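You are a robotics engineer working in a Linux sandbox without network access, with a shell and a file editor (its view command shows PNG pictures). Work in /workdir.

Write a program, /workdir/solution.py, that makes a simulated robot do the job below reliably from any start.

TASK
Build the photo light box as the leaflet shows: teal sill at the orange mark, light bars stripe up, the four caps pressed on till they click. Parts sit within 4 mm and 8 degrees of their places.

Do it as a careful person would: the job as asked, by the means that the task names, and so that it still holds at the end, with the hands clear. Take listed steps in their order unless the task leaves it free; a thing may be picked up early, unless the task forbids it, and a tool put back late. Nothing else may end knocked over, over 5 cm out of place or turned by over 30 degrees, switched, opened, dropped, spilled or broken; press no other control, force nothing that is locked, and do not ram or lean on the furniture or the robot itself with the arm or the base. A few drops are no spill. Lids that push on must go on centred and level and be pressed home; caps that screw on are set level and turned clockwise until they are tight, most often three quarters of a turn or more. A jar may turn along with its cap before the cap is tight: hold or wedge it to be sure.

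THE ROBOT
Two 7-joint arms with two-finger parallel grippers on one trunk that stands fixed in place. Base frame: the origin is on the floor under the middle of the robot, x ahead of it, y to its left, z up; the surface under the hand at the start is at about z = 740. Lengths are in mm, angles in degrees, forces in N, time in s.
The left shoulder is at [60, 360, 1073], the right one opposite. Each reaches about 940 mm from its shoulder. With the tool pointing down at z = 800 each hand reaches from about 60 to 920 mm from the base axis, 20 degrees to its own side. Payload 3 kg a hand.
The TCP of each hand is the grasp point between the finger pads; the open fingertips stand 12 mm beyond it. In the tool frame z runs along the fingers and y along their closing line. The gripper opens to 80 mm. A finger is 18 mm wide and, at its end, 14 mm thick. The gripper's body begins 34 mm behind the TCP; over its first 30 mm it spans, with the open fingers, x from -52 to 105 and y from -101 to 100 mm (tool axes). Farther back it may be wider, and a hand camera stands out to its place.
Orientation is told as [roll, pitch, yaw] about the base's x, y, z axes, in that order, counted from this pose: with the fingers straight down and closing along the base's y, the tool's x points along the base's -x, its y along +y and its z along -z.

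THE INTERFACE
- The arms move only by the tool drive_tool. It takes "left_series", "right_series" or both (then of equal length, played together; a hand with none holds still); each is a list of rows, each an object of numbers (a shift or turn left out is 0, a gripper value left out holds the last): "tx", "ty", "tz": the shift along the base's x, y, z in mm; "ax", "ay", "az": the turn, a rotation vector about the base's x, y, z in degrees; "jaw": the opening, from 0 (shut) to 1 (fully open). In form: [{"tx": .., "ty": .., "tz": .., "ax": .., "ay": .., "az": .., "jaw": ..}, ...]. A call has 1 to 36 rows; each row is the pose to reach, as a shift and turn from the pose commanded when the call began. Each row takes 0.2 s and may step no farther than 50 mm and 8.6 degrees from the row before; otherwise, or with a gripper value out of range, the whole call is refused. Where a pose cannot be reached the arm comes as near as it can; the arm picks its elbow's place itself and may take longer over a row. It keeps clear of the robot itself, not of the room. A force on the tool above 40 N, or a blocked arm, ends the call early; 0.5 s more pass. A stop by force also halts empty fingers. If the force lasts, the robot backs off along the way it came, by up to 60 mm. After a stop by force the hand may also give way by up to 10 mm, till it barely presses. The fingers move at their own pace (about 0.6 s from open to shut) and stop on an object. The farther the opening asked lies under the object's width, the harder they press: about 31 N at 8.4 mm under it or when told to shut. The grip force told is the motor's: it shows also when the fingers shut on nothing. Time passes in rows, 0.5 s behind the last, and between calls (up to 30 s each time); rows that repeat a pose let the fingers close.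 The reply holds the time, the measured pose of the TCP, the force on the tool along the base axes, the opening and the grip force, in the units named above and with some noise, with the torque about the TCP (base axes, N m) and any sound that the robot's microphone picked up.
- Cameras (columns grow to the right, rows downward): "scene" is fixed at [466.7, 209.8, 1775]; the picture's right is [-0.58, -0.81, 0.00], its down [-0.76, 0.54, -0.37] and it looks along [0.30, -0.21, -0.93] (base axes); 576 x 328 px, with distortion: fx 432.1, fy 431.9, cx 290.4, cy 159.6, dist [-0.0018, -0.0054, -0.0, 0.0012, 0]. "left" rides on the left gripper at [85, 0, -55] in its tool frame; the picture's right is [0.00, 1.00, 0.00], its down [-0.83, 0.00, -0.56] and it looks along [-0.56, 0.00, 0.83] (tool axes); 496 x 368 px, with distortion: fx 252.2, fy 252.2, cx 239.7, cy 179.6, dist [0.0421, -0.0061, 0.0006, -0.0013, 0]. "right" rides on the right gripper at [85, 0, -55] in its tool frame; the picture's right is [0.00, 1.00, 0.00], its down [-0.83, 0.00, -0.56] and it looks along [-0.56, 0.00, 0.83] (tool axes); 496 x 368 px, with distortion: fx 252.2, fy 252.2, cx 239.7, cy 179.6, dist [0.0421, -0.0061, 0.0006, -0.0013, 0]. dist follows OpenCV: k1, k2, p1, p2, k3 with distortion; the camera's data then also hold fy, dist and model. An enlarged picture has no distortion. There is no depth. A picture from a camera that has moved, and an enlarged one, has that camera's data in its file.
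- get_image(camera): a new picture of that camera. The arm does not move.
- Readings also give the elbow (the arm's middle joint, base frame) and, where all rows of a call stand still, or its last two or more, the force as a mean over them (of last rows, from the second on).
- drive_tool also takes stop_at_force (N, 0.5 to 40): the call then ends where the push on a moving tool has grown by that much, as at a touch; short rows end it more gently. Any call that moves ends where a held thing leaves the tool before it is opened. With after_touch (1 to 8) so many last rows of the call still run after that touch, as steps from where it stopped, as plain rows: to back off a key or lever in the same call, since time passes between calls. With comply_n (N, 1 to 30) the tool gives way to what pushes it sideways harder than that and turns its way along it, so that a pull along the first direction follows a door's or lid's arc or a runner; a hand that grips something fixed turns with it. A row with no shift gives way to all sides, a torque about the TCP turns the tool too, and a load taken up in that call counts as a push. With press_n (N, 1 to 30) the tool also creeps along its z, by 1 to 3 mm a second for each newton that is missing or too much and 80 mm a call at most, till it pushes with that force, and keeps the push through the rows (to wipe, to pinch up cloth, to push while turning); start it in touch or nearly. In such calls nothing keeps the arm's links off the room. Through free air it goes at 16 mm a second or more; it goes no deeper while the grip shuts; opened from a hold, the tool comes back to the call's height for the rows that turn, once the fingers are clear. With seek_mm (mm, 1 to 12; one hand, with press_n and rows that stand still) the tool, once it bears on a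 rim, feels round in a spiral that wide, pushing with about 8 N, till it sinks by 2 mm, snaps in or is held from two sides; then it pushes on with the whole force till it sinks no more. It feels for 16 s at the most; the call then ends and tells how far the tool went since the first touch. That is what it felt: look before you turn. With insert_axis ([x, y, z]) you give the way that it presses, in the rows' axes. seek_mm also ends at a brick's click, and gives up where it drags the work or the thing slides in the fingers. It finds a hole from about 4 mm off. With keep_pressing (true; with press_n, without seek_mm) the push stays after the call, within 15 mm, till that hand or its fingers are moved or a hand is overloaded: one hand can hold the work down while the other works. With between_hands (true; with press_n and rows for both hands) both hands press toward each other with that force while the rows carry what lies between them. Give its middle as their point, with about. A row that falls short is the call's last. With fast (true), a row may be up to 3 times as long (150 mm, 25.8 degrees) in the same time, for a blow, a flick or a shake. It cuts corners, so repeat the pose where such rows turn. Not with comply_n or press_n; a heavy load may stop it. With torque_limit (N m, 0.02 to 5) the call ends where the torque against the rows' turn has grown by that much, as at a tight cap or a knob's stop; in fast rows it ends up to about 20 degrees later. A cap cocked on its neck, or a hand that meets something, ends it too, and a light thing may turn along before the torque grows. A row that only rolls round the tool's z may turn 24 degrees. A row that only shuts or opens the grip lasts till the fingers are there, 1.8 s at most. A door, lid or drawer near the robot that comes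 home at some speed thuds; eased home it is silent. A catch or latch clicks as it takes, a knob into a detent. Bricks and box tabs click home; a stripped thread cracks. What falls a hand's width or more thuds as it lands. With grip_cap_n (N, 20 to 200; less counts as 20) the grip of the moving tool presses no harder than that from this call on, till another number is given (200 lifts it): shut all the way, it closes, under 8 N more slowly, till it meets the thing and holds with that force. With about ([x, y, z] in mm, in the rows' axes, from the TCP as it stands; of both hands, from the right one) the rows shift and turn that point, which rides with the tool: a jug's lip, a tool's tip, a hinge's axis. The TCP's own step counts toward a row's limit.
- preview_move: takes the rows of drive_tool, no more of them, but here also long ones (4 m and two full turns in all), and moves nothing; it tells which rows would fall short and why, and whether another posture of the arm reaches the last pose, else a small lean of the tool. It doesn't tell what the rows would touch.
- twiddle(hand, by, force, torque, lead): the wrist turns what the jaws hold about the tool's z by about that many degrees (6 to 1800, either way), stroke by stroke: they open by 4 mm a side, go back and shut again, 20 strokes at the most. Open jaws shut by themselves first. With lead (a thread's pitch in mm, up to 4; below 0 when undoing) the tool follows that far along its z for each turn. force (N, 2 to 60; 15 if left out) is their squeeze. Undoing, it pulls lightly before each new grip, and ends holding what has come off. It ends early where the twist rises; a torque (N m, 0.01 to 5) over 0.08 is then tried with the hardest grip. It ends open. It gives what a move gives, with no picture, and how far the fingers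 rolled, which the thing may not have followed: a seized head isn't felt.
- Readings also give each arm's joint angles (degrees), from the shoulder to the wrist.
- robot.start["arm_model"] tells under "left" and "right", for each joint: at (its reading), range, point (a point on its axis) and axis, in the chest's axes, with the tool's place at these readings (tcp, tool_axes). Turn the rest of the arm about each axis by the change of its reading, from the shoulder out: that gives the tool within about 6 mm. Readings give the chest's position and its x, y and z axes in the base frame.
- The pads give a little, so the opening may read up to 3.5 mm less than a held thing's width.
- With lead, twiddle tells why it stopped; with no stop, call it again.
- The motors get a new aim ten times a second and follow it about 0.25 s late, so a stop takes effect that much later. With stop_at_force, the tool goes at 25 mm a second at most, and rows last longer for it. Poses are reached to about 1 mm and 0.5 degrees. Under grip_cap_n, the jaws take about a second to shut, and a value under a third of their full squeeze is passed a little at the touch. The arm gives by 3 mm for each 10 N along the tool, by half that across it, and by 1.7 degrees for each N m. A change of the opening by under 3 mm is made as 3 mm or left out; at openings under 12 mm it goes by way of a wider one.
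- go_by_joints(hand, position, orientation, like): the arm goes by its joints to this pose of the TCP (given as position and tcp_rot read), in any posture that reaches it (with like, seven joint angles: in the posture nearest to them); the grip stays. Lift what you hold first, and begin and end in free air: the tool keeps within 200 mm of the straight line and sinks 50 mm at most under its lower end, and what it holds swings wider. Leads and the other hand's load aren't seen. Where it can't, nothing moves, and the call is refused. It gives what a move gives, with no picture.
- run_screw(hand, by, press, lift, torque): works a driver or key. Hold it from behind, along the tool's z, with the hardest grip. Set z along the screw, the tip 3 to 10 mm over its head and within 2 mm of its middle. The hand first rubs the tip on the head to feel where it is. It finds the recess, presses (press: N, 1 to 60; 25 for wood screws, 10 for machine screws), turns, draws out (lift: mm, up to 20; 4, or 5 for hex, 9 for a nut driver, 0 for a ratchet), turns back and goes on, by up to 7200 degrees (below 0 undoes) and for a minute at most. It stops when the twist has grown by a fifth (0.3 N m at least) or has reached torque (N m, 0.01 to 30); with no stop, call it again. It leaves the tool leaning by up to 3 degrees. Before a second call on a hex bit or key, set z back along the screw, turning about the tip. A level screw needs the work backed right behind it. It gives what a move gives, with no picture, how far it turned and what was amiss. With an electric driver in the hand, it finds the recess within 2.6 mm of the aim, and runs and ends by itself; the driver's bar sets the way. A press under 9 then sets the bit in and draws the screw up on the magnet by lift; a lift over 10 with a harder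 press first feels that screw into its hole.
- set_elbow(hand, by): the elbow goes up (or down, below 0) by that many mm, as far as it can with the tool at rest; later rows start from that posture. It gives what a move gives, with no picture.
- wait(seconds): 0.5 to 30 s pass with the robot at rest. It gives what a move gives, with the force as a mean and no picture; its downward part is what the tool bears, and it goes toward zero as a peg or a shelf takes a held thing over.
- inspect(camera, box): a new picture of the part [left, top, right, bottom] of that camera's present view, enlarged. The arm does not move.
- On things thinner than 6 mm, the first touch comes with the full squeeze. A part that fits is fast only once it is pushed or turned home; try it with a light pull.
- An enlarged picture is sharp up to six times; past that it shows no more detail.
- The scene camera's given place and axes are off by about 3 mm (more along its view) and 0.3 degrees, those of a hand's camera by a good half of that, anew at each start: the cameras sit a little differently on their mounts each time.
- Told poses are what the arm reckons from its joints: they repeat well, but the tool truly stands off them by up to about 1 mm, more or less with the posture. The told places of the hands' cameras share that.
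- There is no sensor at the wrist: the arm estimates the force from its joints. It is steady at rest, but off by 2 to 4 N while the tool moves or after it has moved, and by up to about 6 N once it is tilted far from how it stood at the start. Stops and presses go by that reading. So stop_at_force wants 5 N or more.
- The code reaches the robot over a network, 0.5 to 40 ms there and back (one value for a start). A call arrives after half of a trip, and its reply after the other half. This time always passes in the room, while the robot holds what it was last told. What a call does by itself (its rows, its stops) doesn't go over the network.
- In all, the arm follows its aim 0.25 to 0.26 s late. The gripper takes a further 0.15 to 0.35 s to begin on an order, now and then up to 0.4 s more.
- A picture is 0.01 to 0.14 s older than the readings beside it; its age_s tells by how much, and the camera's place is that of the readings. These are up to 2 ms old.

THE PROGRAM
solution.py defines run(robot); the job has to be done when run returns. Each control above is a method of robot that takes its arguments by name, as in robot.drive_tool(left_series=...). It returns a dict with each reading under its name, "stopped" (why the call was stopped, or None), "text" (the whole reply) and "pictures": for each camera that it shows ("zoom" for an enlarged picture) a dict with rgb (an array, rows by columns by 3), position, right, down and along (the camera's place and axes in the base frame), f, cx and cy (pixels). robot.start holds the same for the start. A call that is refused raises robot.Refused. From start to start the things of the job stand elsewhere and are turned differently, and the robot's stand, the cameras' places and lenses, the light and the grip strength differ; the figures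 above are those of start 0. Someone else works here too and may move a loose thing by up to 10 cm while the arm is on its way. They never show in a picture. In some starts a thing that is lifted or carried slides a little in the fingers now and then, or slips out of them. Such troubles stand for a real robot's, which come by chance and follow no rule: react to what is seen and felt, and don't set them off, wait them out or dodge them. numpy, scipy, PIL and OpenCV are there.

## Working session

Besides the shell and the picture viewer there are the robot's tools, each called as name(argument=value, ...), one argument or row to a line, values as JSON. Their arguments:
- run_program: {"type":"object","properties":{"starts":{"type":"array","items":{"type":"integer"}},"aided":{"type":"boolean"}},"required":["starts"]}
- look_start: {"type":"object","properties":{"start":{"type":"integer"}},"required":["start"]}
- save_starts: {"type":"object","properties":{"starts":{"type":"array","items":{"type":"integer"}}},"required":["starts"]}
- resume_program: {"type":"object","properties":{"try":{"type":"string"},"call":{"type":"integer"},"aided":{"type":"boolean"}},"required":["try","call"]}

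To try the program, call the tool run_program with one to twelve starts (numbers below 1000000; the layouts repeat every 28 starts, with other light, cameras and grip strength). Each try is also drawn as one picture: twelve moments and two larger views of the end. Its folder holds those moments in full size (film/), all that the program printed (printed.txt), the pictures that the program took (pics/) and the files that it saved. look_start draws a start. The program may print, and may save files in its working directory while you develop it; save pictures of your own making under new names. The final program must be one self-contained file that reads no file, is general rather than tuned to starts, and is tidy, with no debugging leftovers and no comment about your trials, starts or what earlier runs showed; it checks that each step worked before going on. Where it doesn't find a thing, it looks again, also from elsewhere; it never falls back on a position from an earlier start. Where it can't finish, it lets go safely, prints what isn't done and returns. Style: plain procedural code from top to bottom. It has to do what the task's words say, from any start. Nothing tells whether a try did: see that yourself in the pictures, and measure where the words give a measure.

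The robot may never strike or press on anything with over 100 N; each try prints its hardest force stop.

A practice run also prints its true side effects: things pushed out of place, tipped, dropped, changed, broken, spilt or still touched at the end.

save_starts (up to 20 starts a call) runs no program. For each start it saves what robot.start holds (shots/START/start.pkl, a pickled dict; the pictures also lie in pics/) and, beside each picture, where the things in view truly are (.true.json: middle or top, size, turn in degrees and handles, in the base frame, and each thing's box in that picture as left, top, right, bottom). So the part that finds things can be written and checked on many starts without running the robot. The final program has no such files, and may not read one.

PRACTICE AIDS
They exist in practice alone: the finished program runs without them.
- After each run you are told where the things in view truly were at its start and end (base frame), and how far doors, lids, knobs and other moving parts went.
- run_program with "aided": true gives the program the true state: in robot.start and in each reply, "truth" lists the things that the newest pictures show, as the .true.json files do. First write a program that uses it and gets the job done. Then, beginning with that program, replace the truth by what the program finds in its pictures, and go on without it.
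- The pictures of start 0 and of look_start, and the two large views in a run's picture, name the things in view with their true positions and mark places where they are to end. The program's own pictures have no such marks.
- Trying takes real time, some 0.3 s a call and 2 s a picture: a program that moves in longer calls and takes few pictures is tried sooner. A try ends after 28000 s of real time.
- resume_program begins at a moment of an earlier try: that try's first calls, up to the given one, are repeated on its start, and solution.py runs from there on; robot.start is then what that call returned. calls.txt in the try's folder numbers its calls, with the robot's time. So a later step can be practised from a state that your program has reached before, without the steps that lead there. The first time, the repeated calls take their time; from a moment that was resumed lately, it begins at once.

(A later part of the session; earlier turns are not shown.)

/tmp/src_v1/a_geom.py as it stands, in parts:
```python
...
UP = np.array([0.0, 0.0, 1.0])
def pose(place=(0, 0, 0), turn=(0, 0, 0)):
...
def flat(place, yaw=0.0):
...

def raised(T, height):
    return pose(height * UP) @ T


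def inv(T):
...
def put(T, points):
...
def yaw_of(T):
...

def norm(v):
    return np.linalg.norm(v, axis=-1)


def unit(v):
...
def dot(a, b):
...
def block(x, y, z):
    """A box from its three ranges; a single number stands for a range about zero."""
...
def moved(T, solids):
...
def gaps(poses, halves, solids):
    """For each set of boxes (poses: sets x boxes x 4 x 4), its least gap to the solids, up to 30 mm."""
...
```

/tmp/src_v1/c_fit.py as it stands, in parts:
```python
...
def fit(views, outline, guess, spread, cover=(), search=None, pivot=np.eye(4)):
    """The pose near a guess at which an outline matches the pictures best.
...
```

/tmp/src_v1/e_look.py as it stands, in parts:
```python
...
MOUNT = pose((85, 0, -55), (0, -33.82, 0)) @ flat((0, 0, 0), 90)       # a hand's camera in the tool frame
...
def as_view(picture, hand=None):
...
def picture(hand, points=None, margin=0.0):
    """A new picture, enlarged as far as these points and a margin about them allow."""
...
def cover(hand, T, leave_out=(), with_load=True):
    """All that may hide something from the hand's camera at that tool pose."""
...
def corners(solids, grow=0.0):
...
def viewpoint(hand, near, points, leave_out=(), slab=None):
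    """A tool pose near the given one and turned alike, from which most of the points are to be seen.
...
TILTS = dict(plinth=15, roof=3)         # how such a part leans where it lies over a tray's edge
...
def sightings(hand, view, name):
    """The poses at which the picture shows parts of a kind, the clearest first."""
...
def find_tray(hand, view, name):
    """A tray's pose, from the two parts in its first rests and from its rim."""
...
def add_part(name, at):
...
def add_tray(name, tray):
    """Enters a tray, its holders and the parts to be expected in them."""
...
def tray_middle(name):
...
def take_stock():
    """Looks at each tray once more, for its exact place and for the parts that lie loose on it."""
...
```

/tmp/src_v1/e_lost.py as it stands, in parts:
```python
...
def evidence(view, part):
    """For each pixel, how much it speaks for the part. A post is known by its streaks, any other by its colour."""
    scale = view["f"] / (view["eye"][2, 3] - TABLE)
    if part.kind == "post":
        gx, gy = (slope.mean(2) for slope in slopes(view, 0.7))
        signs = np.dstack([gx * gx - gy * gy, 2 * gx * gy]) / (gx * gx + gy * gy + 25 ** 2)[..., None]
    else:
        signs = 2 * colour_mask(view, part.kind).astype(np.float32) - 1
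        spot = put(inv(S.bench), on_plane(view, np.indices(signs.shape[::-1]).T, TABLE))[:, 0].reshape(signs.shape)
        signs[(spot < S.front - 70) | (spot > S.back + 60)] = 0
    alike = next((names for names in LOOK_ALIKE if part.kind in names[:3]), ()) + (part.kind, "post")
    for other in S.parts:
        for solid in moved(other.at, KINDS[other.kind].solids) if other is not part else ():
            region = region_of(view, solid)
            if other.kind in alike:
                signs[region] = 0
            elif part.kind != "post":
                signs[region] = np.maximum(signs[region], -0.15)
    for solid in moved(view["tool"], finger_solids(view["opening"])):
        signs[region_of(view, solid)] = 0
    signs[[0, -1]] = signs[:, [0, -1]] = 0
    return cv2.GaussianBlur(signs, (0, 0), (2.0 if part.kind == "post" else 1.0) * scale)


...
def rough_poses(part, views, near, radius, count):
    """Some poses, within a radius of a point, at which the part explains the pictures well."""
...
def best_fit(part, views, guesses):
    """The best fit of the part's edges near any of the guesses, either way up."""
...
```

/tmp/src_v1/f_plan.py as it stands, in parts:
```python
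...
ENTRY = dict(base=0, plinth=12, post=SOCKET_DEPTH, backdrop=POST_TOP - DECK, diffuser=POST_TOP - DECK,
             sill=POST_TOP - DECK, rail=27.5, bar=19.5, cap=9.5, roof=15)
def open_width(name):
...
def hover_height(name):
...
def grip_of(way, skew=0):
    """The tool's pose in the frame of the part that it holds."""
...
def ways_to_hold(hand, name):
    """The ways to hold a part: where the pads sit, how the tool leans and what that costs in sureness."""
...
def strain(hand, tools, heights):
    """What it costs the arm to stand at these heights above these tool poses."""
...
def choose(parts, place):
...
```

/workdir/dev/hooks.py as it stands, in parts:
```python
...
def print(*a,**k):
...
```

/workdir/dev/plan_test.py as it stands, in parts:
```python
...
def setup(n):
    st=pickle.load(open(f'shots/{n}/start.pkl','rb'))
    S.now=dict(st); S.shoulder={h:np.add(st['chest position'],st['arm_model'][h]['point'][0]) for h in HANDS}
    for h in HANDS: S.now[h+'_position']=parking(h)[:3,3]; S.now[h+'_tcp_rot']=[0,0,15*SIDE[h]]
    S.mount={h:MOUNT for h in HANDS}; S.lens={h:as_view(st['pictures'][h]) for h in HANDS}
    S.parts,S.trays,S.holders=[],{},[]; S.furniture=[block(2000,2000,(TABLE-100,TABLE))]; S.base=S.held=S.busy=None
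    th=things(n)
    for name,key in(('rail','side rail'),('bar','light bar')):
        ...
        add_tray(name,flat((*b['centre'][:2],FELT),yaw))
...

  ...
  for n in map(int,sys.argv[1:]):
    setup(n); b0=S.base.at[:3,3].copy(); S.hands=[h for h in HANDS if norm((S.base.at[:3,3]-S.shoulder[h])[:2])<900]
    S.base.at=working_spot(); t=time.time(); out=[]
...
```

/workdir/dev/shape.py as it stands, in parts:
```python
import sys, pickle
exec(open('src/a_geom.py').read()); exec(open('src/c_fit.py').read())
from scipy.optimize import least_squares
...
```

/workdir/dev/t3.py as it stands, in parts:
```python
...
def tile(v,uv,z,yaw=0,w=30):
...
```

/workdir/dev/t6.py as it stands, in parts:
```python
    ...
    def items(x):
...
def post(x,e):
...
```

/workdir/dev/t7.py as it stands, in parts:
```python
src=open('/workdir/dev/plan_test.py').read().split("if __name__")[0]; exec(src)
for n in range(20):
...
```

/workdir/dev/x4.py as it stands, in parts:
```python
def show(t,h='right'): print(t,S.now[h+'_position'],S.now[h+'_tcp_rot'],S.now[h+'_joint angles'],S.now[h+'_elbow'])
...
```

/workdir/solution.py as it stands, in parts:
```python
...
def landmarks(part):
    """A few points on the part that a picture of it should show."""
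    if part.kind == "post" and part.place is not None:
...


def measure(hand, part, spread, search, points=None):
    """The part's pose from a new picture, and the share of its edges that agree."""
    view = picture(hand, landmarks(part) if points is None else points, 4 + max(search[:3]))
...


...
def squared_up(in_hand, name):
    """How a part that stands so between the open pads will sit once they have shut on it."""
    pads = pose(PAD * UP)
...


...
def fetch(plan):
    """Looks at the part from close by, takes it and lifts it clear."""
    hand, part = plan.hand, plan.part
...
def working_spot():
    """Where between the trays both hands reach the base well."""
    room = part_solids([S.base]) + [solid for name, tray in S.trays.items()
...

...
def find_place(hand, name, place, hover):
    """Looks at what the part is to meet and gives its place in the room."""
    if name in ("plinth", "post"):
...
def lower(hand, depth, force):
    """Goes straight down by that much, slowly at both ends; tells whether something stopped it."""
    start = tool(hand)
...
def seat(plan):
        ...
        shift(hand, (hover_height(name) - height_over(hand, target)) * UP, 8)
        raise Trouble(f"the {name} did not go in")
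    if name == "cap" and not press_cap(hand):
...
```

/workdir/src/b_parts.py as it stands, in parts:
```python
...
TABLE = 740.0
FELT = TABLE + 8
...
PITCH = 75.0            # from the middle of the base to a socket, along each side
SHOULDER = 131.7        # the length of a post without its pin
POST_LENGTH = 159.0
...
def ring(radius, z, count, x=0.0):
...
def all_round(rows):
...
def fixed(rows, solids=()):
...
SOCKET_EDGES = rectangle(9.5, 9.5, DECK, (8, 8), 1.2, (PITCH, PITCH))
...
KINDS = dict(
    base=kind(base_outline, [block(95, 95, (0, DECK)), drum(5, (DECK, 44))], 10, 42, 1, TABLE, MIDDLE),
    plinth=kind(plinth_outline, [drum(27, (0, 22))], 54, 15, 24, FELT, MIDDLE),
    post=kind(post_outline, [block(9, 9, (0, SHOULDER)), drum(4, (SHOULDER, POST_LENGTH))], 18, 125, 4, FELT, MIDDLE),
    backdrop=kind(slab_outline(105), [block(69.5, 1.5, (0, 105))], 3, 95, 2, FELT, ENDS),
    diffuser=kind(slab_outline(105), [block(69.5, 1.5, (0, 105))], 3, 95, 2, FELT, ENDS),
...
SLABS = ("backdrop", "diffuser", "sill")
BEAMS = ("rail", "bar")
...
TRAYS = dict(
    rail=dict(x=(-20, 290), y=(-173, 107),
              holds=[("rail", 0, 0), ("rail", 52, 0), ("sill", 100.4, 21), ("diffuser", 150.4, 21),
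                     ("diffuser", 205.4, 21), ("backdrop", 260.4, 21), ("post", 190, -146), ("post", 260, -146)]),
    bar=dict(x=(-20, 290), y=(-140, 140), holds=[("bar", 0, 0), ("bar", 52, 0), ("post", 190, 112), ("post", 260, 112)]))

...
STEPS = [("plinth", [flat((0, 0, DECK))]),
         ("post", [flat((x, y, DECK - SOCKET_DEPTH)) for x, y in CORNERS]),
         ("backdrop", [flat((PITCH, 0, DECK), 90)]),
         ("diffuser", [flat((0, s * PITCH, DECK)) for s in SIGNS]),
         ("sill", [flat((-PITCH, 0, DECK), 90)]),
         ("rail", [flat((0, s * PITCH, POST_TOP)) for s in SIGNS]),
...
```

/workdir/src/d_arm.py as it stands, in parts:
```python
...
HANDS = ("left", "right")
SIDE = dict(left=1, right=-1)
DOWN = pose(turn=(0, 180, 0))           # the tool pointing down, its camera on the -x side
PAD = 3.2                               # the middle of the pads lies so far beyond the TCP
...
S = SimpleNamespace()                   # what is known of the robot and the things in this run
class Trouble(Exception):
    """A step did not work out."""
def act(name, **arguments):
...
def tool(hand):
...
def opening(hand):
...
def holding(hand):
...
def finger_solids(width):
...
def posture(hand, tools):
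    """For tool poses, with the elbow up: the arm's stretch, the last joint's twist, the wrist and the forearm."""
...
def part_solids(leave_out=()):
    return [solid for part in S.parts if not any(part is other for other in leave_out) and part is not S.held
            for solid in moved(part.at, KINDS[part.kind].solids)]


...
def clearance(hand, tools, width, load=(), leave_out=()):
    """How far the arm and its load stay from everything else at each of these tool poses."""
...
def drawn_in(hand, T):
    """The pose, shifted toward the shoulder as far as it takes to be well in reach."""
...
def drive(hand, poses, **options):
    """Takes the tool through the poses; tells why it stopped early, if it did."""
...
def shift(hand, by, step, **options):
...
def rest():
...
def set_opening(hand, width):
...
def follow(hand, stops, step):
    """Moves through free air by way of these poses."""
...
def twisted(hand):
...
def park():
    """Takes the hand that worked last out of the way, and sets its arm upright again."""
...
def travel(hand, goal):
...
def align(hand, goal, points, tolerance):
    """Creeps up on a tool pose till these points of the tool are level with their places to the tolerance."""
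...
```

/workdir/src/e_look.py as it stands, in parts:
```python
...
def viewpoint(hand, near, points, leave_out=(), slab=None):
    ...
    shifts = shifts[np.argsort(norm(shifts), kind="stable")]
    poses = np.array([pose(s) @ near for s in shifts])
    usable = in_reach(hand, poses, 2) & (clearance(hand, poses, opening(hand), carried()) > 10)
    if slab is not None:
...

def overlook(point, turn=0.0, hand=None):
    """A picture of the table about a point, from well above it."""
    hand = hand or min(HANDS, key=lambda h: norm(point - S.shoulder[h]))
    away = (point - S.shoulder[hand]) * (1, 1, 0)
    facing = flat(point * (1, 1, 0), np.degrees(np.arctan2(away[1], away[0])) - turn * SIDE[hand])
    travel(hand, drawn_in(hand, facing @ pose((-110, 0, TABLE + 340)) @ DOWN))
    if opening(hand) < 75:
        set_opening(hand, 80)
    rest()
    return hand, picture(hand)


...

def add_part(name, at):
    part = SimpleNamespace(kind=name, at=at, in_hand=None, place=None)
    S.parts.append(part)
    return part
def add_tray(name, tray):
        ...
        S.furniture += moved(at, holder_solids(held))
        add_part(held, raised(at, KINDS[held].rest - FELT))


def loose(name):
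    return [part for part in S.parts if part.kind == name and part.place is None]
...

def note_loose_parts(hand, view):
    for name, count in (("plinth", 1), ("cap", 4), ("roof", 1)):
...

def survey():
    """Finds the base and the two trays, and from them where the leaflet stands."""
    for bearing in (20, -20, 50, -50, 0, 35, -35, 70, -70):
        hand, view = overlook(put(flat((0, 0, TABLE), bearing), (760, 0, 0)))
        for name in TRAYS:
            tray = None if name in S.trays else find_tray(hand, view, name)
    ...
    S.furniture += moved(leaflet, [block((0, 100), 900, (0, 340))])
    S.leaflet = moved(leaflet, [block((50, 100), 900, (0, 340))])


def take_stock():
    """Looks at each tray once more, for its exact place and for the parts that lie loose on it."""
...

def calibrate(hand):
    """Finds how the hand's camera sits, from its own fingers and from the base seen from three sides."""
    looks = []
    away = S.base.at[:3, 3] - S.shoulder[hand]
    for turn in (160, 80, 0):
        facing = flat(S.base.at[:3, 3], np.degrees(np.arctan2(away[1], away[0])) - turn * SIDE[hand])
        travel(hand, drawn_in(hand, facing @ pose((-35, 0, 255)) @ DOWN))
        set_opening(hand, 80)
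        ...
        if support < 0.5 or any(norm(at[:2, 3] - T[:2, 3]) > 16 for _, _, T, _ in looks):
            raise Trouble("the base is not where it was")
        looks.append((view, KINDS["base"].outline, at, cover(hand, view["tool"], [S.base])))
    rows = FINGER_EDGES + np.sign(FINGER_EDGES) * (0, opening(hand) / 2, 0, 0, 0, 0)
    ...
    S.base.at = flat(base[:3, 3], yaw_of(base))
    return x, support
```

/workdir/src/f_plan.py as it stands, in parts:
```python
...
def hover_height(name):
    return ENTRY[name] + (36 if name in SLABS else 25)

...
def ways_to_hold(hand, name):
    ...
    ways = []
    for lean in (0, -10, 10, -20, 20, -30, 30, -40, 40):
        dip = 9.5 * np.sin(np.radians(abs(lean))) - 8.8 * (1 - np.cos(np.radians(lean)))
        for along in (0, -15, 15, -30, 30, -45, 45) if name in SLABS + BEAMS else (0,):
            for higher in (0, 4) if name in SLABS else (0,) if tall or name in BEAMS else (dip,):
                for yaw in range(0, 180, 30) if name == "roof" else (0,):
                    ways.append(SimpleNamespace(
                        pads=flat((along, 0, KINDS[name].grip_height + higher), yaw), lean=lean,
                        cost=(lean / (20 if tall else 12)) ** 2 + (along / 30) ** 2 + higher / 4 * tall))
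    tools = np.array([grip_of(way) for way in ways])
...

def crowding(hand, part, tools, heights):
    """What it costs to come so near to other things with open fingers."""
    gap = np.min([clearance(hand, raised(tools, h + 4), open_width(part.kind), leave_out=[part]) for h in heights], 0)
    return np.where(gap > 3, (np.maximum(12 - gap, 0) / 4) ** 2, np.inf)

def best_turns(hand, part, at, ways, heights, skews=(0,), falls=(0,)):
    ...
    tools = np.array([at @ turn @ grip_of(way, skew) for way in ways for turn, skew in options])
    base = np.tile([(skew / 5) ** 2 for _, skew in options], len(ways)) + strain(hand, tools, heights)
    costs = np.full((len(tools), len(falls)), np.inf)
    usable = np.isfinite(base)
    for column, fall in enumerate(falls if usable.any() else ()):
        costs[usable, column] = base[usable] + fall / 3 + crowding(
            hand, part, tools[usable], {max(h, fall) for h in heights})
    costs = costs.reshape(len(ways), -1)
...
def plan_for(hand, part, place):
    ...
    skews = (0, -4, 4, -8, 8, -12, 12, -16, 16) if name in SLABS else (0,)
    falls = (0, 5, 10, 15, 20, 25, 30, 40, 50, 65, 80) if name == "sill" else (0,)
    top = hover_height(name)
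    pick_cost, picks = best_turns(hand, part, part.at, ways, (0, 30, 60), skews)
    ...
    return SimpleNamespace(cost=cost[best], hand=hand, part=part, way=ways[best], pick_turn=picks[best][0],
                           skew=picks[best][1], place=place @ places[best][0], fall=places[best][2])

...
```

```bash
cd /workdir && python3 - <<'E'
def sub(f,a,b,n=1):
    s=open(f).read(); assert s.count(a)>=1,(f,a); open(f,'w').write(s.replace(a,b) if n==0 else s.replace(a,b,n))
f='src/a_geom.py'
sub(f,'''def raised(T, height):
    return pose(height * UP) @ T
''','''def raised(T, height, way=UP):
    T = np.array(T)
    T[..., :3, 3] += height * way
    return T
''')
sub(f,'''def norm(v):''','''def tilt_of(T):
    return np.degrees(np.arccos(np.clip(T[2, 2], -1, 1)))


def norm(v):''')
f='src/d_arm.py'
sub(f,'''    return [solid for part in S.parts if not any(part is other for other in leave_out) and part is not S.held
            for solid in moved(part.at, KINDS[part.kind].solids)]
''','''    return [solid for part in S.parts if not (part.lost or any(part is other for other in (S.held, *leave_out)))
            for solid in moved(part.at, KINDS[part.kind].solids)]
''')
f='src/e_look.py'
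sub(f,'''    poses = np.array([pose(s) @ near for s in shifts])
''','''    poses = np.array([pose(s + S.attempt % 3 * np.array([-8, 8, 12])) @ near for s in shifts])
''')
sub(f,'''def overlook(point, turn=0.0, hand=None):
    """A picture of the table about a point, from well above it."""
    hand = hand or min(HANDS, key=lambda h: norm(point - S.shoulder[h]))
    away = (point - S.shoulder[hand]) * (1, 1, 0)
    facing = flat(point * (1, 1, 0), np.degrees(np.arctan2(away[1], away[0])) - turn * SIDE[hand])
    travel(hand, drawn_in(hand, facing @ pose((-110, 0, TABLE + 340)) @ DOWN))
    if opening(hand) < 75:
        set_opening(hand, 80)
    rest()
    return hand, picture(hand)
''','''def nearest_hand(point):
    return min(S.hands, key=lambda hand: norm(point - S.shoulder[hand]))


def heading(hand, point):
    return np.degrees(np.arctan2(*(point - S.shoulder[hand])[1::-1]))


def overlook(point, turn, back=110, height=340):
    """Takes a hand, turned by that much, to where it sees the table about a point from well above."""
    hand = S.busy if S.held else nearest_hand(point)
    facing = flat(point * (1, 1, 0), heading(hand, point) - turn * SIDE[hand])
    travel(hand, drawn_in(hand, facing @ pose((-back, 0, TABLE + height)) @ DOWN))
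    if opening(hand) < 75 and not S.held:
        set_opening(hand, 80)
    rest()
    return hand
''')
sub(f,'''def add_part(name, at):
    part = SimpleNamespace(kind=name, at=at, in_hand=None, place=None)
''','''def add_part(name, at, lost=False):
    """Enters a part; its spread tells how far it may lie from where it is thought to be."""
    tilt, height = dict(plinth=(6, 3), roof=(3, 3)).get(name, (0.2, 0.4))
    spread = (6, 4, 0.4, 4.5, 0.2, 1.5) if name in SLABS else (6, 6, height, tilt, tilt, 1.5 * (KINDS[name].turns < 24))
    part = SimpleNamespace(kind=name, at=at, spread=np.array(spread), lost=lost, in_hand=None, place=None)
''')
sub(f,'''        add_part(held, raised(at, KINDS[held].rest - FELT))
''','''        add_part(held, raised(at, KINDS[held].rest - FELT + S.base.at[2, 3] - TABLE))
''')
s=open(f).read()
i=s.index('def note_loose_parts'); j=s.index('def survey')
s=s[:i]+s[j:]
i=s.index('def take_stock'); j=s.index('def calibrate')
s=s[:i]+'''def take_stock(name):
    """Looks at a tray once more, for its exact place and for the parts that lie loose on it."""
    wanted = TRAYS[name]["loose"]
    for turn in (0, 90, 45):
        hand = overlook(tray_middle(name), turn)
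        view = picture(hand)
        if not loose(name):
            tray = find_tray(hand, view, name)
            add_tray(name, S.trays[name] if tray is None else tray)
        for lying, count in wanted.items():
            for at in sightings(hand, view, lying) if len(loose(lying)) < count else ():
                if len(loose(lying)) < count and all(norm(part.at[:2, 3] - at[:2, 3]) > 14 for part in loose(lying)):
                    add_part(lying, at if lying in TILTS else flat((*at[:2, 3], S.base.at[2, 3] + 8), yaw_of(at)))
        if all(len(loose(lying)) == count for lying, count in wanted.items()):
            return
    for lying, count in wanted.items():
        while len(loose(lying)) < count:
            add_part(lying, pose(tray_middle(name)), lost=True)


'''+s[j:]
open(f,'w').write(s)
sub(f,'''        hand, view = overlook(put(flat((0, 0, TABLE), bearing), (760, 0, 0)))
''','''        hand = overlook(put(flat((0, 0, TABLE), bearing), (760, 0, 0)), 25 * S.attempt)
        view = picture(hand)
''')
sub(f,'''    S.leaflet = moved(leaflet, [block((50, 100), 900, (0, 340))])
''','''    S.leaflet = moved(leaflet, [block((50, 100), 900, (0, 340))])
    S.hands = [hand for hand in HANDS if norm((S.base.at[:3, 3] - S.shoulder[hand])[:2]) < 900
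               or any(hand == nearest_hand(tray_middle(name)) for name in TRAYS)]
''')
sub(f,'''    away = S.base.at[:3, 3] - S.shoulder[hand]
    for turn in (160, 80, 0):
        facing = flat(S.base.at[:3, 3], np.degrees(np.arctan2(away[1], away[0])) - turn * SIDE[hand])
''','''    for turn in (160, 80, 0):
        facing = flat(S.base.at[:3, 3], heading(hand, S.base.at[:3, 3]) - turn * SIDE[hand])
''')
sub(f,'''            raise Trouble("the base is not where it was")
''','''            raise missing(S.base)
''')
sub(f,'''    return x, support
''','')
sub(f,'''def loose(name):''','''def missing(part):
    part.lost = True
    return Trouble(f"the {part.kind} is not where it was")


def placed(*names):
    return [part for part in S.parts if part.kind in names and part.place is not None]


def loose(name):''')
f='src/b_parts.py'
sub(f,'''    rail=dict(x=(-20, 290), y=(-173, 107),
''','''    rail=dict(x=(-20, 290), y=(-173, 107), loose=dict(plinth=1),
''')
sub(f,'''    bar=dict(x=(-20, 290), y=(-140, 140), holds=''','''    bar=dict(x=(-20, 290), y=(-140, 140), loose=dict(cap=4, roof=1),
             holds=''')

f='src/f_plan.py'
sub(f,"(36 if name in SLABS else 25)","(46 if name in SLABS else 25)")
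sub(f,"for lean in (0, -10, 10, -20, 20, -30, 30, -40, 40):","for lean in (0, -10, 10, -20, 20, -30, 30, -40, 40, -45, 45, -50, 50):")
sub(f,"(0,) if tall or name in BEAMS else (dip,):","(0,) if tall else (0, 6 + dip) if name in BEAMS else (dip,):")
sub(f,"range(0, 180, 30)","range(0, 180, 15)")
sub(f,"+ higher / 4 * tall))","+ higher / 4 * (name in SLABS + BEAMS)))")
sub(f,'''def crowding(hand, part, tools, heights):
    """What it costs to come so near to other things with open fingers."""
    gap = np.min([clearance(hand, raised(tools, h + 4), open_width(part.kind), leave_out=[part]) for h in heights], 0)
''','''def way_out(pads):
    """The direction, as near to upward as may be, in which open fingers leave a part from these pads."""
    return unit(UP - pads[..., 2:3, 1] * pads[..., :3, 1])


def crowding(hand, part, tools, heights, out=UP):
    """What it costs to come so near to other things with open fingers."""
    gap = np.min([clearance(hand, raised(raised(tools, h, out), 4), open_width(part.kind), leave_out=[part])
                  for h in heights], 0)
''')
sub(f,'''    base = np.tile(''','''    out = way_out(np.array([at @ turn @ way.pads for way in ways for turn, _ in options]))
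    base = np.tile(''')
sub(f,'''    usable = np.isfinite(base)
''','''    usable = np.isfinite(base) & (tools[:, 2, 2] < -0.5)
''')
sub(f,'''base[usable] + fall / 3 + crowding(
            hand, part, tools[usable], {max(h, fall) for h in heights})''','''base[usable] + fall / 3 + 3 * (fall > 0) + crowding(
            hand, part, tools[usable], {max(h, fall) for h in heights}, out[usable])''')
sub(f,'''    falls = (0, 5, 10, 15, 20, 25, 30, 40, 50, 65, 80) if name == "sill" else (0,)
''','''    falls = (0, 5, 10, 15, 20, 25, 30, 40, 50) if name in SLABS else (0,)
''')
sub(f,"place=place @ places[best][0], fall=places[best][2])","place=place @ places[best][0], fall=places[best][2], tries=0)")
E
cat > src/g_build.py <<'E'
# ---------------------------------------------------------------- measuring a part from close by

def landmarks(part):
    """A few points on the part that a picture of it should show."""
    if part.kind == "post" and part.place is not None:
        return put(part.at, corners([block(9, 9, (SHOULDER - 15, SHOULDER)), block(4, 4, (POST_LENGTH,) * 2)]))
    return put(part.at, corners(KINDS[part.kind].solids))


def measure(hand, part, spread, search, points=None):
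    """The part's pose from a new picture, and the share of its edges that agree."""
    view = picture(hand, landmarks(part) if points is None else points, 4 + max(search[:3]))
    pivot = pose((0 if part.kind in SLABS else KINDS[part.kind].grip_height) * UP)
    return fit([view], KINDS[part.kind].outline, part.at, spread, cover(hand, view["tool"], [part]), search, pivot)[:2]


def measure_in_hand(hand, slides=(0,), swings=(0,)):
    """Finds how the held part sits between the pads: as before, or slid down and swung by about these amounts."""
    part, kind = S.held, KINDS[S.held.kind]
    pads = tool(hand) @ pose(PAD * UP)
    guesses = [raised(pads @ pose(turn=(0, swing, 0)) @ inv(pads) @ tool(hand) @ part.in_hand, -slide)
               for slide in slides for swing in swings]
    views = [picture(hand, np.vstack([corners(moved(T, kind.solids)) for T in guesses]), 9)]
    if part.kind in SLABS + ("post",):
        near = max(kind.tips, key=lambda tip: put(part.in_hand, tip)[0])
        spots = [near, near + 2 * kind.solids[0][1][2] * UP * (part.kind in SLABS)]
        views.append(picture(hand, np.vstack([put(T, spots) for T in guesses]), 7 if part.kind in SLABS else 22))
    elif part.kind == "roof":
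        views.append(picture(hand, corners(moved(guesses[0], kind.solids[1:])), 9))
    T = views[0]["tool"]
    fingers, pivot = moved(T, finger_solids(opening(hand))), inv(part.in_hand) @ pose(PAD * UP)
    pivot = pose(pivot[:3, 3], (0, 0, yaw_of(pivot)))
    spin = 1.5 if part.kind == "roof" else 0.3
    snug, wide = (0.3, 0.3, 0.3, 0.4, 0.4, spin), (1, 0.4, 6, 0.4, 7, spin)
    at, support, _ = fit(views, kind.outline, T @ part.in_hand, snug, fingers, snug, pivot)
    slid, better, _ = max((fit(views, kind.outline, guess, wide, fingers, wide, pivot) for guess in guesses),
                          key=lambda f: f[1])
    part.in_hand = inv(T) @ (slid if better > support + 0.1 else at)


def squared_up(in_hand, name):
    """How a part that stands so between the open pads will sit once they have shut on it."""
    pads = pose(PAD * UP)
    across = np.array([0.0, 1, 0]) @ in_hand[:3, :3]
    flat_side = unit(across * (1, 1, 0) if KINDS[name].turns == 24 or name == "roof" else across * (0, 1, 0))
    turn = np.degrees(np.cross(in_hand[:3, :3] @ flat_side, (0, 1, 0)))
    in_hand = pads @ pose(turn=turn) @ inv(pads) @ in_hand
    return pose((0, -put(in_hand, KINDS[name].grip_height * UP)[1], 0)) @ in_hand


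# ---------------------------------------------------------------- taking a part and letting go of it

def close_in(hand, goal, out=UP):
    """Brings the open fingers round what they are to take."""
    follow(hand, [raised(goal, 45, out), raised(goal, 20, out)], 20)
    align(hand, raised(goal, 20, out), [PAD * UP], 0.6)
    return not shift(hand, goal[:3, 3] - tool(hand)[:3, 3], 4, stop_at_force=10)


def fetch(plan):
    """Looks at the part from close by, takes it and lifts it clear."""
    hand, part, name = plan.hand, plan.part, plan.part.kind
    part.at = part.at @ plan.pick_turn
    part.spread = np.r_[np.abs(part.spread[:3] @ plan.pick_turn[:3, :3]), part.spread[3:]] if name == "post" else part.spread
    reach, out = grip_of(plan.way, plan.skew), way_out(part.at @ plan.way.pads)
    if S.busy == hand and twisted(hand):
        park()
    set_opening(hand, open_width(name))
    stand = raised(part.at @ reach, 60, out)
    travel(hand, viewpoint(hand, stand, landmarks(part), [part], part.at if name in SLABS else None))
    at, support = measure(hand, part, part.spread, part.spread)
    if support < 0.45:
        raise missing(part)
    part.at = part.origin = at
    if not close_in(hand, at @ reach, out) or measure(hand, part, part.spread / 6, part.spread / 6)[1] < 0.3:
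        raise missing(part)
    set_opening(hand, 0)
    part.in_hand = squared_up(inv(tool(hand)) @ part.at, name)
    S.held = part
    too_wide = opening(hand) > KINDS[name].width + 3 + 0.3 * abs(plan.skew)
    if too_wide or not holding(hand) or shift(hand, 30 * UP, 4, stop_at_force=25):
        let_go(hand)
        raise missing(part)
    measure_in_hand(hand)


def let_go(hand):
    part, S.held = S.held, None
    part.at = tool(hand) @ part.in_hand
    set_opening(hand, open_width(part.kind))


def lower(hand, depth, force):
    """Goes straight down by that much, slowly at both ends; tells whether something stopped it."""
    start = tool(hand)
    slow = np.arange(1, min(depth, 9), 1.0)
    end = np.arange(depth, max(depth - 7, slow.max(initial=0)), -1.0)[::-1]
    depths = np.r_[slow, np.arange(slow.max(initial=0) + 4, end.min(initial=depth), 4.0), end]
    return drive(hand, [raised(start, -d) for d in depths], stop_at_force=force)


def set_down(hand, at):
    """Sets the held part down at that pose, away from the box, and lets go of it."""
    part = S.held
    travel(hand, raised(at, 35) @ inv(part.in_hand))
    lower(hand, 38, 6)
    let_go(hand)
    shift(hand, 70 * UP, 10)


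# ---------------------------------------------------------------- the base

def working_spot():
    """Where between the trays both hands reach the base well."""
    room = part_solids([S.base]) + [solid for name, tray in S.trays.items()
                                    for solid in moved(tray, [block(TRAYS[name]["x"], TRAYS[name]["y"], (-8, 20))])]
    spots = [S.base.at] + [pose(S.bench[:3, :3] @ (x, y, 0)) @ S.base.at
                           for x in range(-200, 21, 5) for y in range(-100, 101, 5)]
    best, least = S.base.at, np.inf
    for at in spots:
        way = np.array([[pose(t * (at - S.base.at)[:3, 3] + 16 * UP) @ S.base.at] for t in (0.3, 0.6, 1)])
        cost = 0.02 * norm(at[:3, 3] - S.base.at[:3, 3]) ** 2
        for name, weight in (("rail", 2), ("bar", 1)):
            cost += weight * max(norm((at[:3, 3] - S.shoulder[nearest_hand(tray_middle(name))])[:2]) - 690, 0) ** 2
        if cost < least and (at is S.base.at or gaps(way, np.array([[95.0, 95, 16]]), room).min() > 12 and put(
                inv(S.bench) @ at, corners([block(95, 95, 0)]))[:, 0].min() > S.front - 20):
            best, least = at, cost
    return best


def measure_base(hand, search=(6, 6, 0, 0, 0, 3)):
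    at, support = measure(hand, S.base, (2, 2, 0.1, 0.1, 0.1, 0.5), search)
    if support < 0.4:
        raise missing(S.base)
    S.base.at = flat((*at[:2, 3], S.base.at[2, 3]), yaw_of(at))


def draw_base_near():
    """Slides the bare base by its peg to where both hands can work on it."""
    way = (working_spot() - S.base.at)[:3, 3]
    if norm(way) < 15:
        return
    hand = nearest_hand(S.base.at[:3, 3])
    ways = ways_to_hold(hand, "base")
    facing = flat((0, 0, 0), heading(hand, S.base.at[:3, 3]) - yaw_of(S.base.at))
    tools = np.array([facing @ grip_of(way) for way in ways])
    cost = strain(hand, S.base.at @ tools, (0, 60)) + crowding(hand, S.base, S.base.at @ tools, (0,))
    if not np.isfinite(cost.min()):
        return
    reach = tools[(cost + [way.cost for way in ways]).argmin()]
    set_opening(hand, 26)
    travel(hand, raised(S.base.at @ reach, 90))
    measure_base(hand)
    if not close_in(hand, S.base.at @ reach):
        raise missing(S.base)
    set_opening(hand, 0)
    if opening(hand) < 5:
        raise missing(S.base)
    start = tool(hand)[:3, 3]
    shift(hand, way, 5, stop_at_force=22)
    S.base.at = pose((tool(hand)[:3, 3] - start) * (1, 1, 0)) @ S.base.at
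    set_opening(hand, 26)
    shift(hand, 120 * UP, 25)
    rest()
    measure_base(hand, (6, 6, 0, 0, 0, 10))


# ---------------------------------------------------------------- putting a part in its place

NUDGES = [(0, 0, 0), (0, 0, 0), (0.8, 0.6, 0), (-0.8, -0.6, 0), (0.8, -0.6, 0), (-0.8, 0.6, 0)]


def measure_placed(hand, parts):
    for part in parts:
        at, support = measure(hand, part, (2, 2, 0.4, 0.5, 0.5, 1), (4, 4, 0, 0, 0, 1.5 * (part.kind in BEAMS)))
        if support < 0.3:
            raise missing(S.base)
        part.at = at


def find_place(hand, name, place, hover):
    """Looks at what the part is to meet and gives its place in the room."""
    if name == "roof":
        beams = placed(*BEAMS)
        errors = [inv(S.base.at @ beam.place) @ beam.at for beam in beams]
        off = sum(error[1, 3] * beam.at[:3, 1] for error, beam in zip(errors, beams)) / 2
        return pose(off * (1, 1, 0)) @ S.base.at @ flat((0, 0, 0), np.mean([yaw_of(e) for e in errors])) @ place
    if name in ("plinth", "post"):
        rim = put(S.base.at @ pose(place[:3, 3] * (1, 1, 0)), SOCKET_EDGES[:, :3] - (PITCH, PITCH, 0))
        rim = rim if name == "post" else put(S.base.at, all_round(SOCKET_EDGES)[::4, :3])
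        travel(hand, viewpoint(hand, hover, rim, [S.base]))
        rest()
        measure_base(hand)
        if name == "plinth":
            return S.base.at @ place
        view = picture(hand, rim, 12)
        guess = S.base.at @ pose((place[0, 3] - PITCH, place[1, 3] - PITCH, 0))
        at, support, _ = fit([view], fixed([SOCKET_EDGES]), guess, (1.5, 1.5, 0, 0, 0, 0),
                             cover(hand, view["tool"], [S.base]), (2, 2, 0, 0, 0, 0))
        return (at @ inv(guess) if support > 0.6 else np.eye(4)) @ S.base.at @ place
    posts = [min(placed("post"), key=lambda post: norm(post.place[:2, 3] - tip[:2])) for tip in put(place, KINDS[name].tips)]
    travel(hand, viewpoint(hand, hover, np.vstack([landmarks(post) for post in posts]), posts))
    rest()
    measure_placed(hand, posts)
    seen = np.array([put(post.at, SHOULDER * UP) for post in posts])
    meant = np.array([put(S.base.at @ post.place, SHOULDER * UP) for post in posts])
    a, b = meant - meant.mean(0), seen - seen.mean(0)
    turn = np.degrees(np.arctan2(np.cross(a, b)[:, 2].sum(), dot(a, b).sum()))
    return flat(seen.mean(0) * (1, 1, 0), turn) @ pose(-meant.mean(0) * (1, 1, 0)) @ S.base.at @ place


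def heights_over(hand, target):
    """How high the held part's tips still are over their places."""
    return put(inv(target) @ tool(hand) @ S.held.in_hand, KINDS[S.held.kind].tips)[:, 2]


def press_cap(hand, target):
    """Pushes on till the cap is heard to snap, or bears a firm push at its full depth."""
    before = S.now[hand + "_force"][2]
    for _ in range(14):
        if any("snap" in sound or "click" in sound for sound in S.heard):
            return True
        if S.now[hand + "_force"][2] - min(before, 0) > 28 or drive(hand, [raised(tool(hand), -1.5)] * 2):
            break
    return heights_over(hand, target).mean() < 0.3


def insert(plan, target):
    """Lowers the held part from over its place into it; tells whether it went all the way."""
    hand, part, name = plan.hand, plan.part, plan.part.kind
    tips = put(part.in_hand, KINDS[name].tips)
    if name in SLABS:
        align(hand, raised(target, ENTRY[name] + 32) @ inv(part.in_hand), tips, 0.5)
        if lower(hand, 28, 7):
            return False
    align(hand, raised(target, ENTRY[name] + 4) @ inv(part.in_hand), tips, 0.3)
    if name in SLABS:
        lower(hand, 15, 8)
        measure_in_hand(hand, swings=(0, -8, 8))
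        if heights_over(hand, target).max() > ENTRY[name] - 5:
            return False
    S.heard = []
    for force in (8, 13):
        lower(hand, heights_over(hand, target).mean() + (0 if plan.fall else 3) - plan.fall, force)
        if not plan.fall + 2.5 < heights_over(hand, target).mean() < ENTRY[name] - 3:
            break
    if name == "cap":
        return heights_over(hand, target).mean() < 4.5 and press_cap(hand, target)
    return heights_over(hand, target).mean() < plan.fall + 3.5


def in_place(hand, part):
    """Whether a part that was let go is seen where it belongs, from here or from farther off."""
    for again in (False, True):
        if again:
            travel(hand, viewpoint(hand, raised(tool(hand), 30), landmarks(part), [part],
                                   part.at if part.kind in SLABS else None))
        rest()
        at, support = measure(hand, part, (2, 2, 2, 1, 1, 1), (2, 2, 4, 1, 1, 1))
        if support > 0.38 and norm(put(inv(part.at) @ at, KINDS[part.kind].tips) - KINDS[part.kind].tips).max() < 4 + 3 * again:
            return True
    return False


def seat(plan):
    hand, part, name = plan.hand, plan.part, plan.part.kind
    hover = raised(S.base.at @ plan.place, hover_height(name)) @ inv(part.in_hand)
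    target = find_place(hand, name, plan.place, hover)
    aim = target @ pose(NUDGES[plan.tries % len(NUDGES)])
    travel(hand, raised(aim, hover_height(name)) @ inv(part.in_hand))
    measure_in_hand(hand, (0, 9, 18) if name in SLABS + ("post",) else (2,))
    plan.tries += 1
    if not insert(plan, aim):
        shift(hand, (hover_height(name) - heights_over(hand, target).mean()) * UP, 8)
        raise Trouble(f"the {name} did not go in")
    let_go(hand)
    part.at, part.place = target, plan.place
    shift(hand, 70 * UP, 15)
    if not in_place(hand, part):
        part.place = None
        raise missing(part)


E
cat > src/h_run.py <<'E'
# ---------------------------------------------------------------- the job

def begin(robot):
    S.robot, S.now, S.heard, S.attempt = robot, robot.start, [], 0
    S.shoulder = {h: np.add(robot.start["chest position"], robot.start["arm_model"][h]["point"][0]) for h in HANDS}
    S.hands, S.mount = HANDS, {hand: MOUNT for hand in HANDS}
    S.lens = {hand: as_view(robot.start["pictures"][hand]) for hand in HANDS}
    S.parts, S.trays, S.holders, S.leaflet = [], {}, [], []
    S.furniture = [block(2000, 2000, (TABLE - 100, TABLE))]
    S.base = S.held = S.busy = S.plan = None


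def park_both():
    park()
    for hand in HANDS:
        S.busy = hand
        park()


def back_off():
    """After a mishap: notes a part that is gone from the fingers, and lifts the hand clear."""
    hand = S.busy
    if hand is None:
        return
    act("wait", seconds=1.5)
    if S.held and not holding(hand):
        S.held.lost = True
        let_go(hand)
    elif not S.held and opening(hand) < 15:
        set_opening(hand, 26)
    if tool(hand)[2, 3] < TABLE + 280:
        shift(hand, (40 if S.held else 90) * UP, 8, stop_at_force=25)


def persist(step, *arguments):
    """Does a step; after a mishap it backs off, looks for the base if that has moved, and tries again."""
    for S.attempt in range(8):
        try:
            if S.attempt:
                back_off()
            if S.base and S.base.lost:
                find_base_again()
            return step(*arguments)
        except Trouble as trouble:
            print(f"Trying again: {trouble}.")
            last = trouble
    raise last


def install(name, place):
    if not S.held:
        if name == "plinth":
            draw_base_near()
        for part in loose(name):
            if part.lost:
                find_again(part)
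        S.plan = choose(loose(name), place)
        if name == "roof":
            travel(S.plan.hand, drawn_in(S.plan.hand, flat(S.base.at[:3, 3], heading(S.plan.hand, S.base.at[:3, 3]))
                                         @ pose((-30, 0, 290)) @ DOWN))
            set_opening(S.plan.hand, 80)
            measure_placed(S.plan.hand, placed(*BEAMS))
        fetch(S.plan)
    seat(S.plan)


def retire():
    """Puts back what is still in the hand and takes the hands out of the way."""
    if S.held:
        set_down(S.busy, S.held.origin)
    park()


def run(robot):
    begin(robot)
    try:
        persist(park_both)
        persist(survey)
        for hand in S.hands:
            persist(calibrate, hand)
        for name in TRAYS:
            persist(take_stock, name)
        for name, places in STEPS:
            for place in sorted(places, key=lambda place: -norm((S.base.at @ place)[:2, 3])):
                persist(install, name, place)
        print("The light box is built.")
    except Trouble as trouble:
        left = [name for name, places in STEPS if len(placed(name)) < len(places)]
        print(f"Stopped, as {trouble}. Not yet in place: {', '.join(left)}.")
    try:
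        persist(retire)
    except Trouble as trouble:
        print(f"The hands could not be taken out of the way: {trouble}.")
E
python3 - <<'E'
f='/workdir/src/e_lost.py'
s=open(f).read()
s=s.replace("for solid in moved(other.at, KINDS[other.kind].solids) if other is not part else ():","for solid in moved(other.at, KINDS[other.kind].solids) if not other.lost else ():")
s+='''def looks_at(point, subjects, margin, turns):
    """For each set of points, pictures of it from the sides that these turns of the hand give."""
    views = []
    for turn in turns:
        hand = overlook(point, turn + 10 * (S.attempt % 2))
        views.append([picture(hand, points, margin) for points in subjects])
    return list(zip(*views))


def find_again(part):
    """Looks for a lost part, first about its last place, then on the trays and between them."""
    kind = KINDS[part.kind]
    spots = sorted([tray_middle(name) for name in TRAYS] + [S.base.at[:3, 3]], key=lambda s: norm(s - part.at[:3, 3]))
    for near, radius in [(np.r_[part.at[:2, 3], TABLE], 130)] + [(spot, 220) for spot in spots]:
        views, = looks_at(near, [near + ring(radius, 0, 12)[:, :3]], 20, (0, 70, 140))
        guesses = [best_fit(part, views, [T])[0] for T in rough_poses(part, views, near, radius, 3)]
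        closer = looks_at(near, [corners(moved(T, kind.solids)) for T in guesses], 15, (140, 70, 0))
        at, support = max((best_fit(part, views, [T]) for views, T in zip(closer, guesses)), key=lambda f: f[1])
        if support > 0.55:
            part.at, part.lost, part.spread = at, False, np.array([3, 3, 2, 2, 2, 2.0 * (kind.turns < 24)])
            return
    raise Trouble(f"the {part.kind} was not found")


def find_base_again():
    """Looks for the base after it has been moved; what stands on it has gone along."""
    for turn in (0, 45, 90, 135):
        hand = overlook(S.base.at[:3, 3], turn)
        for at in sightings(hand, picture(hand), "base")[:1]:
            at = flat((*at[:2, 3], S.base.at[2, 3]), yaw_of(at))
            for part in placed(*KINDS):
                part.at = at @ inv(S.base.at) @ part.at
            S.base.at, S.base.lost = at, False
            return
    raise Trouble("the base was not found")


'''
open(f,'w').write(s)
f='/workdir/src/g_build.py'
s=open(f).read()
s=s.replace('''    part.spread = np.r_[np.abs(part.spread[:3] @ plan.pick_turn[:3, :3]), part.spread[3:]] if name == "post" else part.spread
''','')
open(f,'w').write(s)
f='/workdir/dev/plan_test.py'
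s=open(f).read()
s=s.replace("S.base=S.held=S.busy=None","S.held=S.busy=None; S.base=SimpleNamespace(at=flat((0,0,TABLE))); S.hands=HANDS; S.attempt=0")
s=s.replace("[:2])<900]","[:2])<900 or any(h==nearest_hand(tray_middle(n)) for n in TRAYS)]")
open(f,'w').write(s)
E
dev/build.sh && export OMP_NUM_THREADS=1 && (python3 dev/plan_test.py 0 1 2 3 4 5 6 7 8 9 > /tmp/p1 2>&1 & python3 dev/plan_test.py 10 11 12 13 14 15 16 17 18 19 > /tmp/p2 2>&1; wait; cat /tmp/p1 /tmp/p2)
```

```text
built
0 [710. -37.] [-44.6  20.8] -8 lr backdrop:l c5 a-15 l-10 s8 | sill:l c16 a-30 l10 s0 fall30 | cap:r c7 a0 l-10 s0
1 [746. -94.] [-116.4   62.2] -3 lr sill:l c16 a-30 l10 s0 fall30 | cap:r c6 a0 l0 s0
2 [696. -91.] [-56.   10.6] -2 lr sill:l c16 a-30 l10 s0 fall30 | cap:r c6 a0 l0 s0
3 [700. -91.] [-66.5  26.6] -9 lr sill:l c16 a-30 l10 s0 fall30 | cap:r c6 a0 l0 s0
4 [709. -96.] [-58.7  37.1] 1 lr plinth:l c5 a0 l-10 s0 | sill:l c16 a-30 l10 s0 fall30 | cap:r c6 a0 l0 s0
5 [649. 391.] [0. 0.] 50 l sill:l c16 a-30 l10 s0 fall30 | cap:l c6 a0 l0 s0 | roof:FAIL
6 [745. -36.] [-49.1  36.3] 172 lr backdrop:l c16 a0 l0 s16 | sill:l c18 a-30 l20 s0 fall25 | cap:r c9 a0 l-20 s0
7 [764. -91.] [-142.9   38.8] -2 lr sill:l c16 a-30 l10 s0 fall30 | cap:r c6 a0 l0 s0
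8 [757. -50.] [-63.8  46.7] 5 lr backdrop:l c18 a-30 l0 s-16 | sill:l c16 a-30 l10 s0 fall30 | cap:r c6 a0 l0 s0
9 [758. -90.] [-120.1    9. ] 178 lr plinth:FAIL | sill:l c18 a-30 l10 s0 fall30 | cap:r c6 a0 l0 s0
10 [690.  20.] [-40.5 -18.9] -4 lr plinth:FAIL | sill:l c16 a-30 l10 s0 fall30 | cap:r c7 a0 l-10 s0
11 [ 753. -151.] [-102.5   59.5] -2 lr plinth:FAIL | backdrop:l c7 a-30 l-10 s8 | sill:l c16 a-30 l10 s0 fall30 | cap:r c6 a0 l0 s0
12 [749.  10.] [-100.6  -10.6] 3 lr sill:l c16 a-30 l10 s0 fall30 | cap:r c6 a0 l0 s0
13 [689. -89.] [-50.2   9.1] -7 lr plinth:r c5 a0 l-20 s0 | sill:l c16 a-30 l10 s0 fall30 | cap:r c6 a0 l0 s0
14 [717. -42.] [-69.3  41.2] 8 lr sill:l c16 a-30 l10 s0 fall30 | cap:r c6 a0 l0 s0
15 [714. -84.] [-59.1  22.6] 7 lr plinth:r c5 a0 l-10 s0 | sill:l c16 a-30 l10 s0 fall30 | cap:r c6 a0 l0 s0
16 [ 744. -142.] [-97.1  51. ] -10 lr backdrop:l c8 a-30 l-10 s8 | sill:l c16 a-30 l10 s0 fall30 | cap:r c6 a0 l0 s0
17 [672. -95.] [-15.2  19.9] -171 lr plinth:FAIL | sill:l c18 a-30 l0 s0 fall30 | cap:r c6 a0 l0 s0
18 [740.   8.] [-65.4   7.2] 3 lr backdrop:l c9 a-15 l0 s12 | sill:l c16 a-30 l10 s0 fall30 | cap:r c6 a0 l0 s0
19 [707. -42.] [-45.  15.] -5 lr sill:l c16 a-30 l10 s0 fall30 | cap:r c7 a0 l-10 s0
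```

```bash
cd /workdir && export OMP_NUM_THREADS=1 && cat > /tmp/t.py <<'E'
import sys
exec(open('/workdir/dev/plan_test.py').read().split("if __name__")[0])
setup(5)
print(S.shoulder)
for p in S.parts: print(p.kind,p.at[:3,3],[round(norm((p.at[:3,3]-S.shoulder[h])[:2])) for h in HANDS])
part=loose('roof')[0]
for h in HANDS:
  ways=ways_to_hold(h,'roof'); print(sorted({w.lean for w in ways}))
  for l in sorted({w.lean for w in ways}):
    tools=np.array([part.at@flat((0,0,0),t)@grip_of(w) for w in ways if w.lean==l for t in(0,180)])
    sp,tw,_,_=posture(h,tools); i=sp.argmin(); print(h,l,sp[i].round(),tw[i].round(),clearance(h,raised(tools[i:i+1],4),36,leave_out=[part]))
E
python3 /tmp/t.py
```

```text
{'left': array([  59.9,  359.9, 1073. ]), 'right': array([  59.9, -360.1, 1073. ])}
rail [330. 527. 756.] [318, 927]
rail [370.4 559.7 756. ] [369, 971]
sill [394.8 606.5 748. ] [416, 1023]
diffuser [433.7 638.  748. ] [466, 1066]
diffuser [476.4 672.6 748. ] [521, 1114]
backdrop [519.2 707.2 748. ] [576, 1162]
post [569.5 533.1 748. ] [538, 1028]
post [623.9 577.2 748. ] [604, 1094]
bar [737.  99. 756.] [726, 818]
bar [776.8 132.4 756. ] [752, 870]
post [810.6 306.9 748. ] [753, 1004]
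post [864.2 351.9 748. ] [804, 1074]
base [649. 391. 740.] [590, 955]
plinth [500. 494. 748.] [460, 961]
roof [932. 205. 748.] [886, 1039]
cap [798. 246. 748.] [747, 955]
[-50, -45, -40, -30, -20, -10, 0, 10, 20, 30, 40, 45, 50]
left -50 709.0 95.0 [-13.5]
left -45 711.0 92.0 [-4.4]
left -40 711.0 59.0 [-12.4]
left -30 723.0 53.0 [-5.1]
left -20 744.0 52.0 [-5.]
left -10 771.0 51.0 [1.8]
left 0 803.0 5.0 [14.7]
left 10 771.0 -129.0 [1.8]
left 20 744.0 -128.0 [-5.]
left 30 723.0 -127.0 [-5.1]
left 40 711.0 -121.0 [-12.4]
left 45 708.0 -123.0 [-13.5]
left 50 708.0 -152.0 [-17.5]
[-50, -45, -40, -30, -20, -10, 0, 10, 20, 30, 40, 45, 50]
right -50 854.0 -22.0 [-5.]
right -45 856.0 -27.0 [-0.]
right -40 860.0 -30.0 [4.8]
right -30 874.0 -34.0 [14.7]
right -20 895.0 -36.0 [14.7]
right -10 923.0 -37.0 [14.7]
right 0 956.0 -128.0 [14.7]
right 10 923.0 143.0 [14.7]
right 20 895.0 144.0 [14.7]
right 30 874.0 146.0 [14.7]
right 40 860.0 150.0 [14.7]
right 45 856.0 153.0 [14.7]
right 50 854.0 158.0 [2.8]
```

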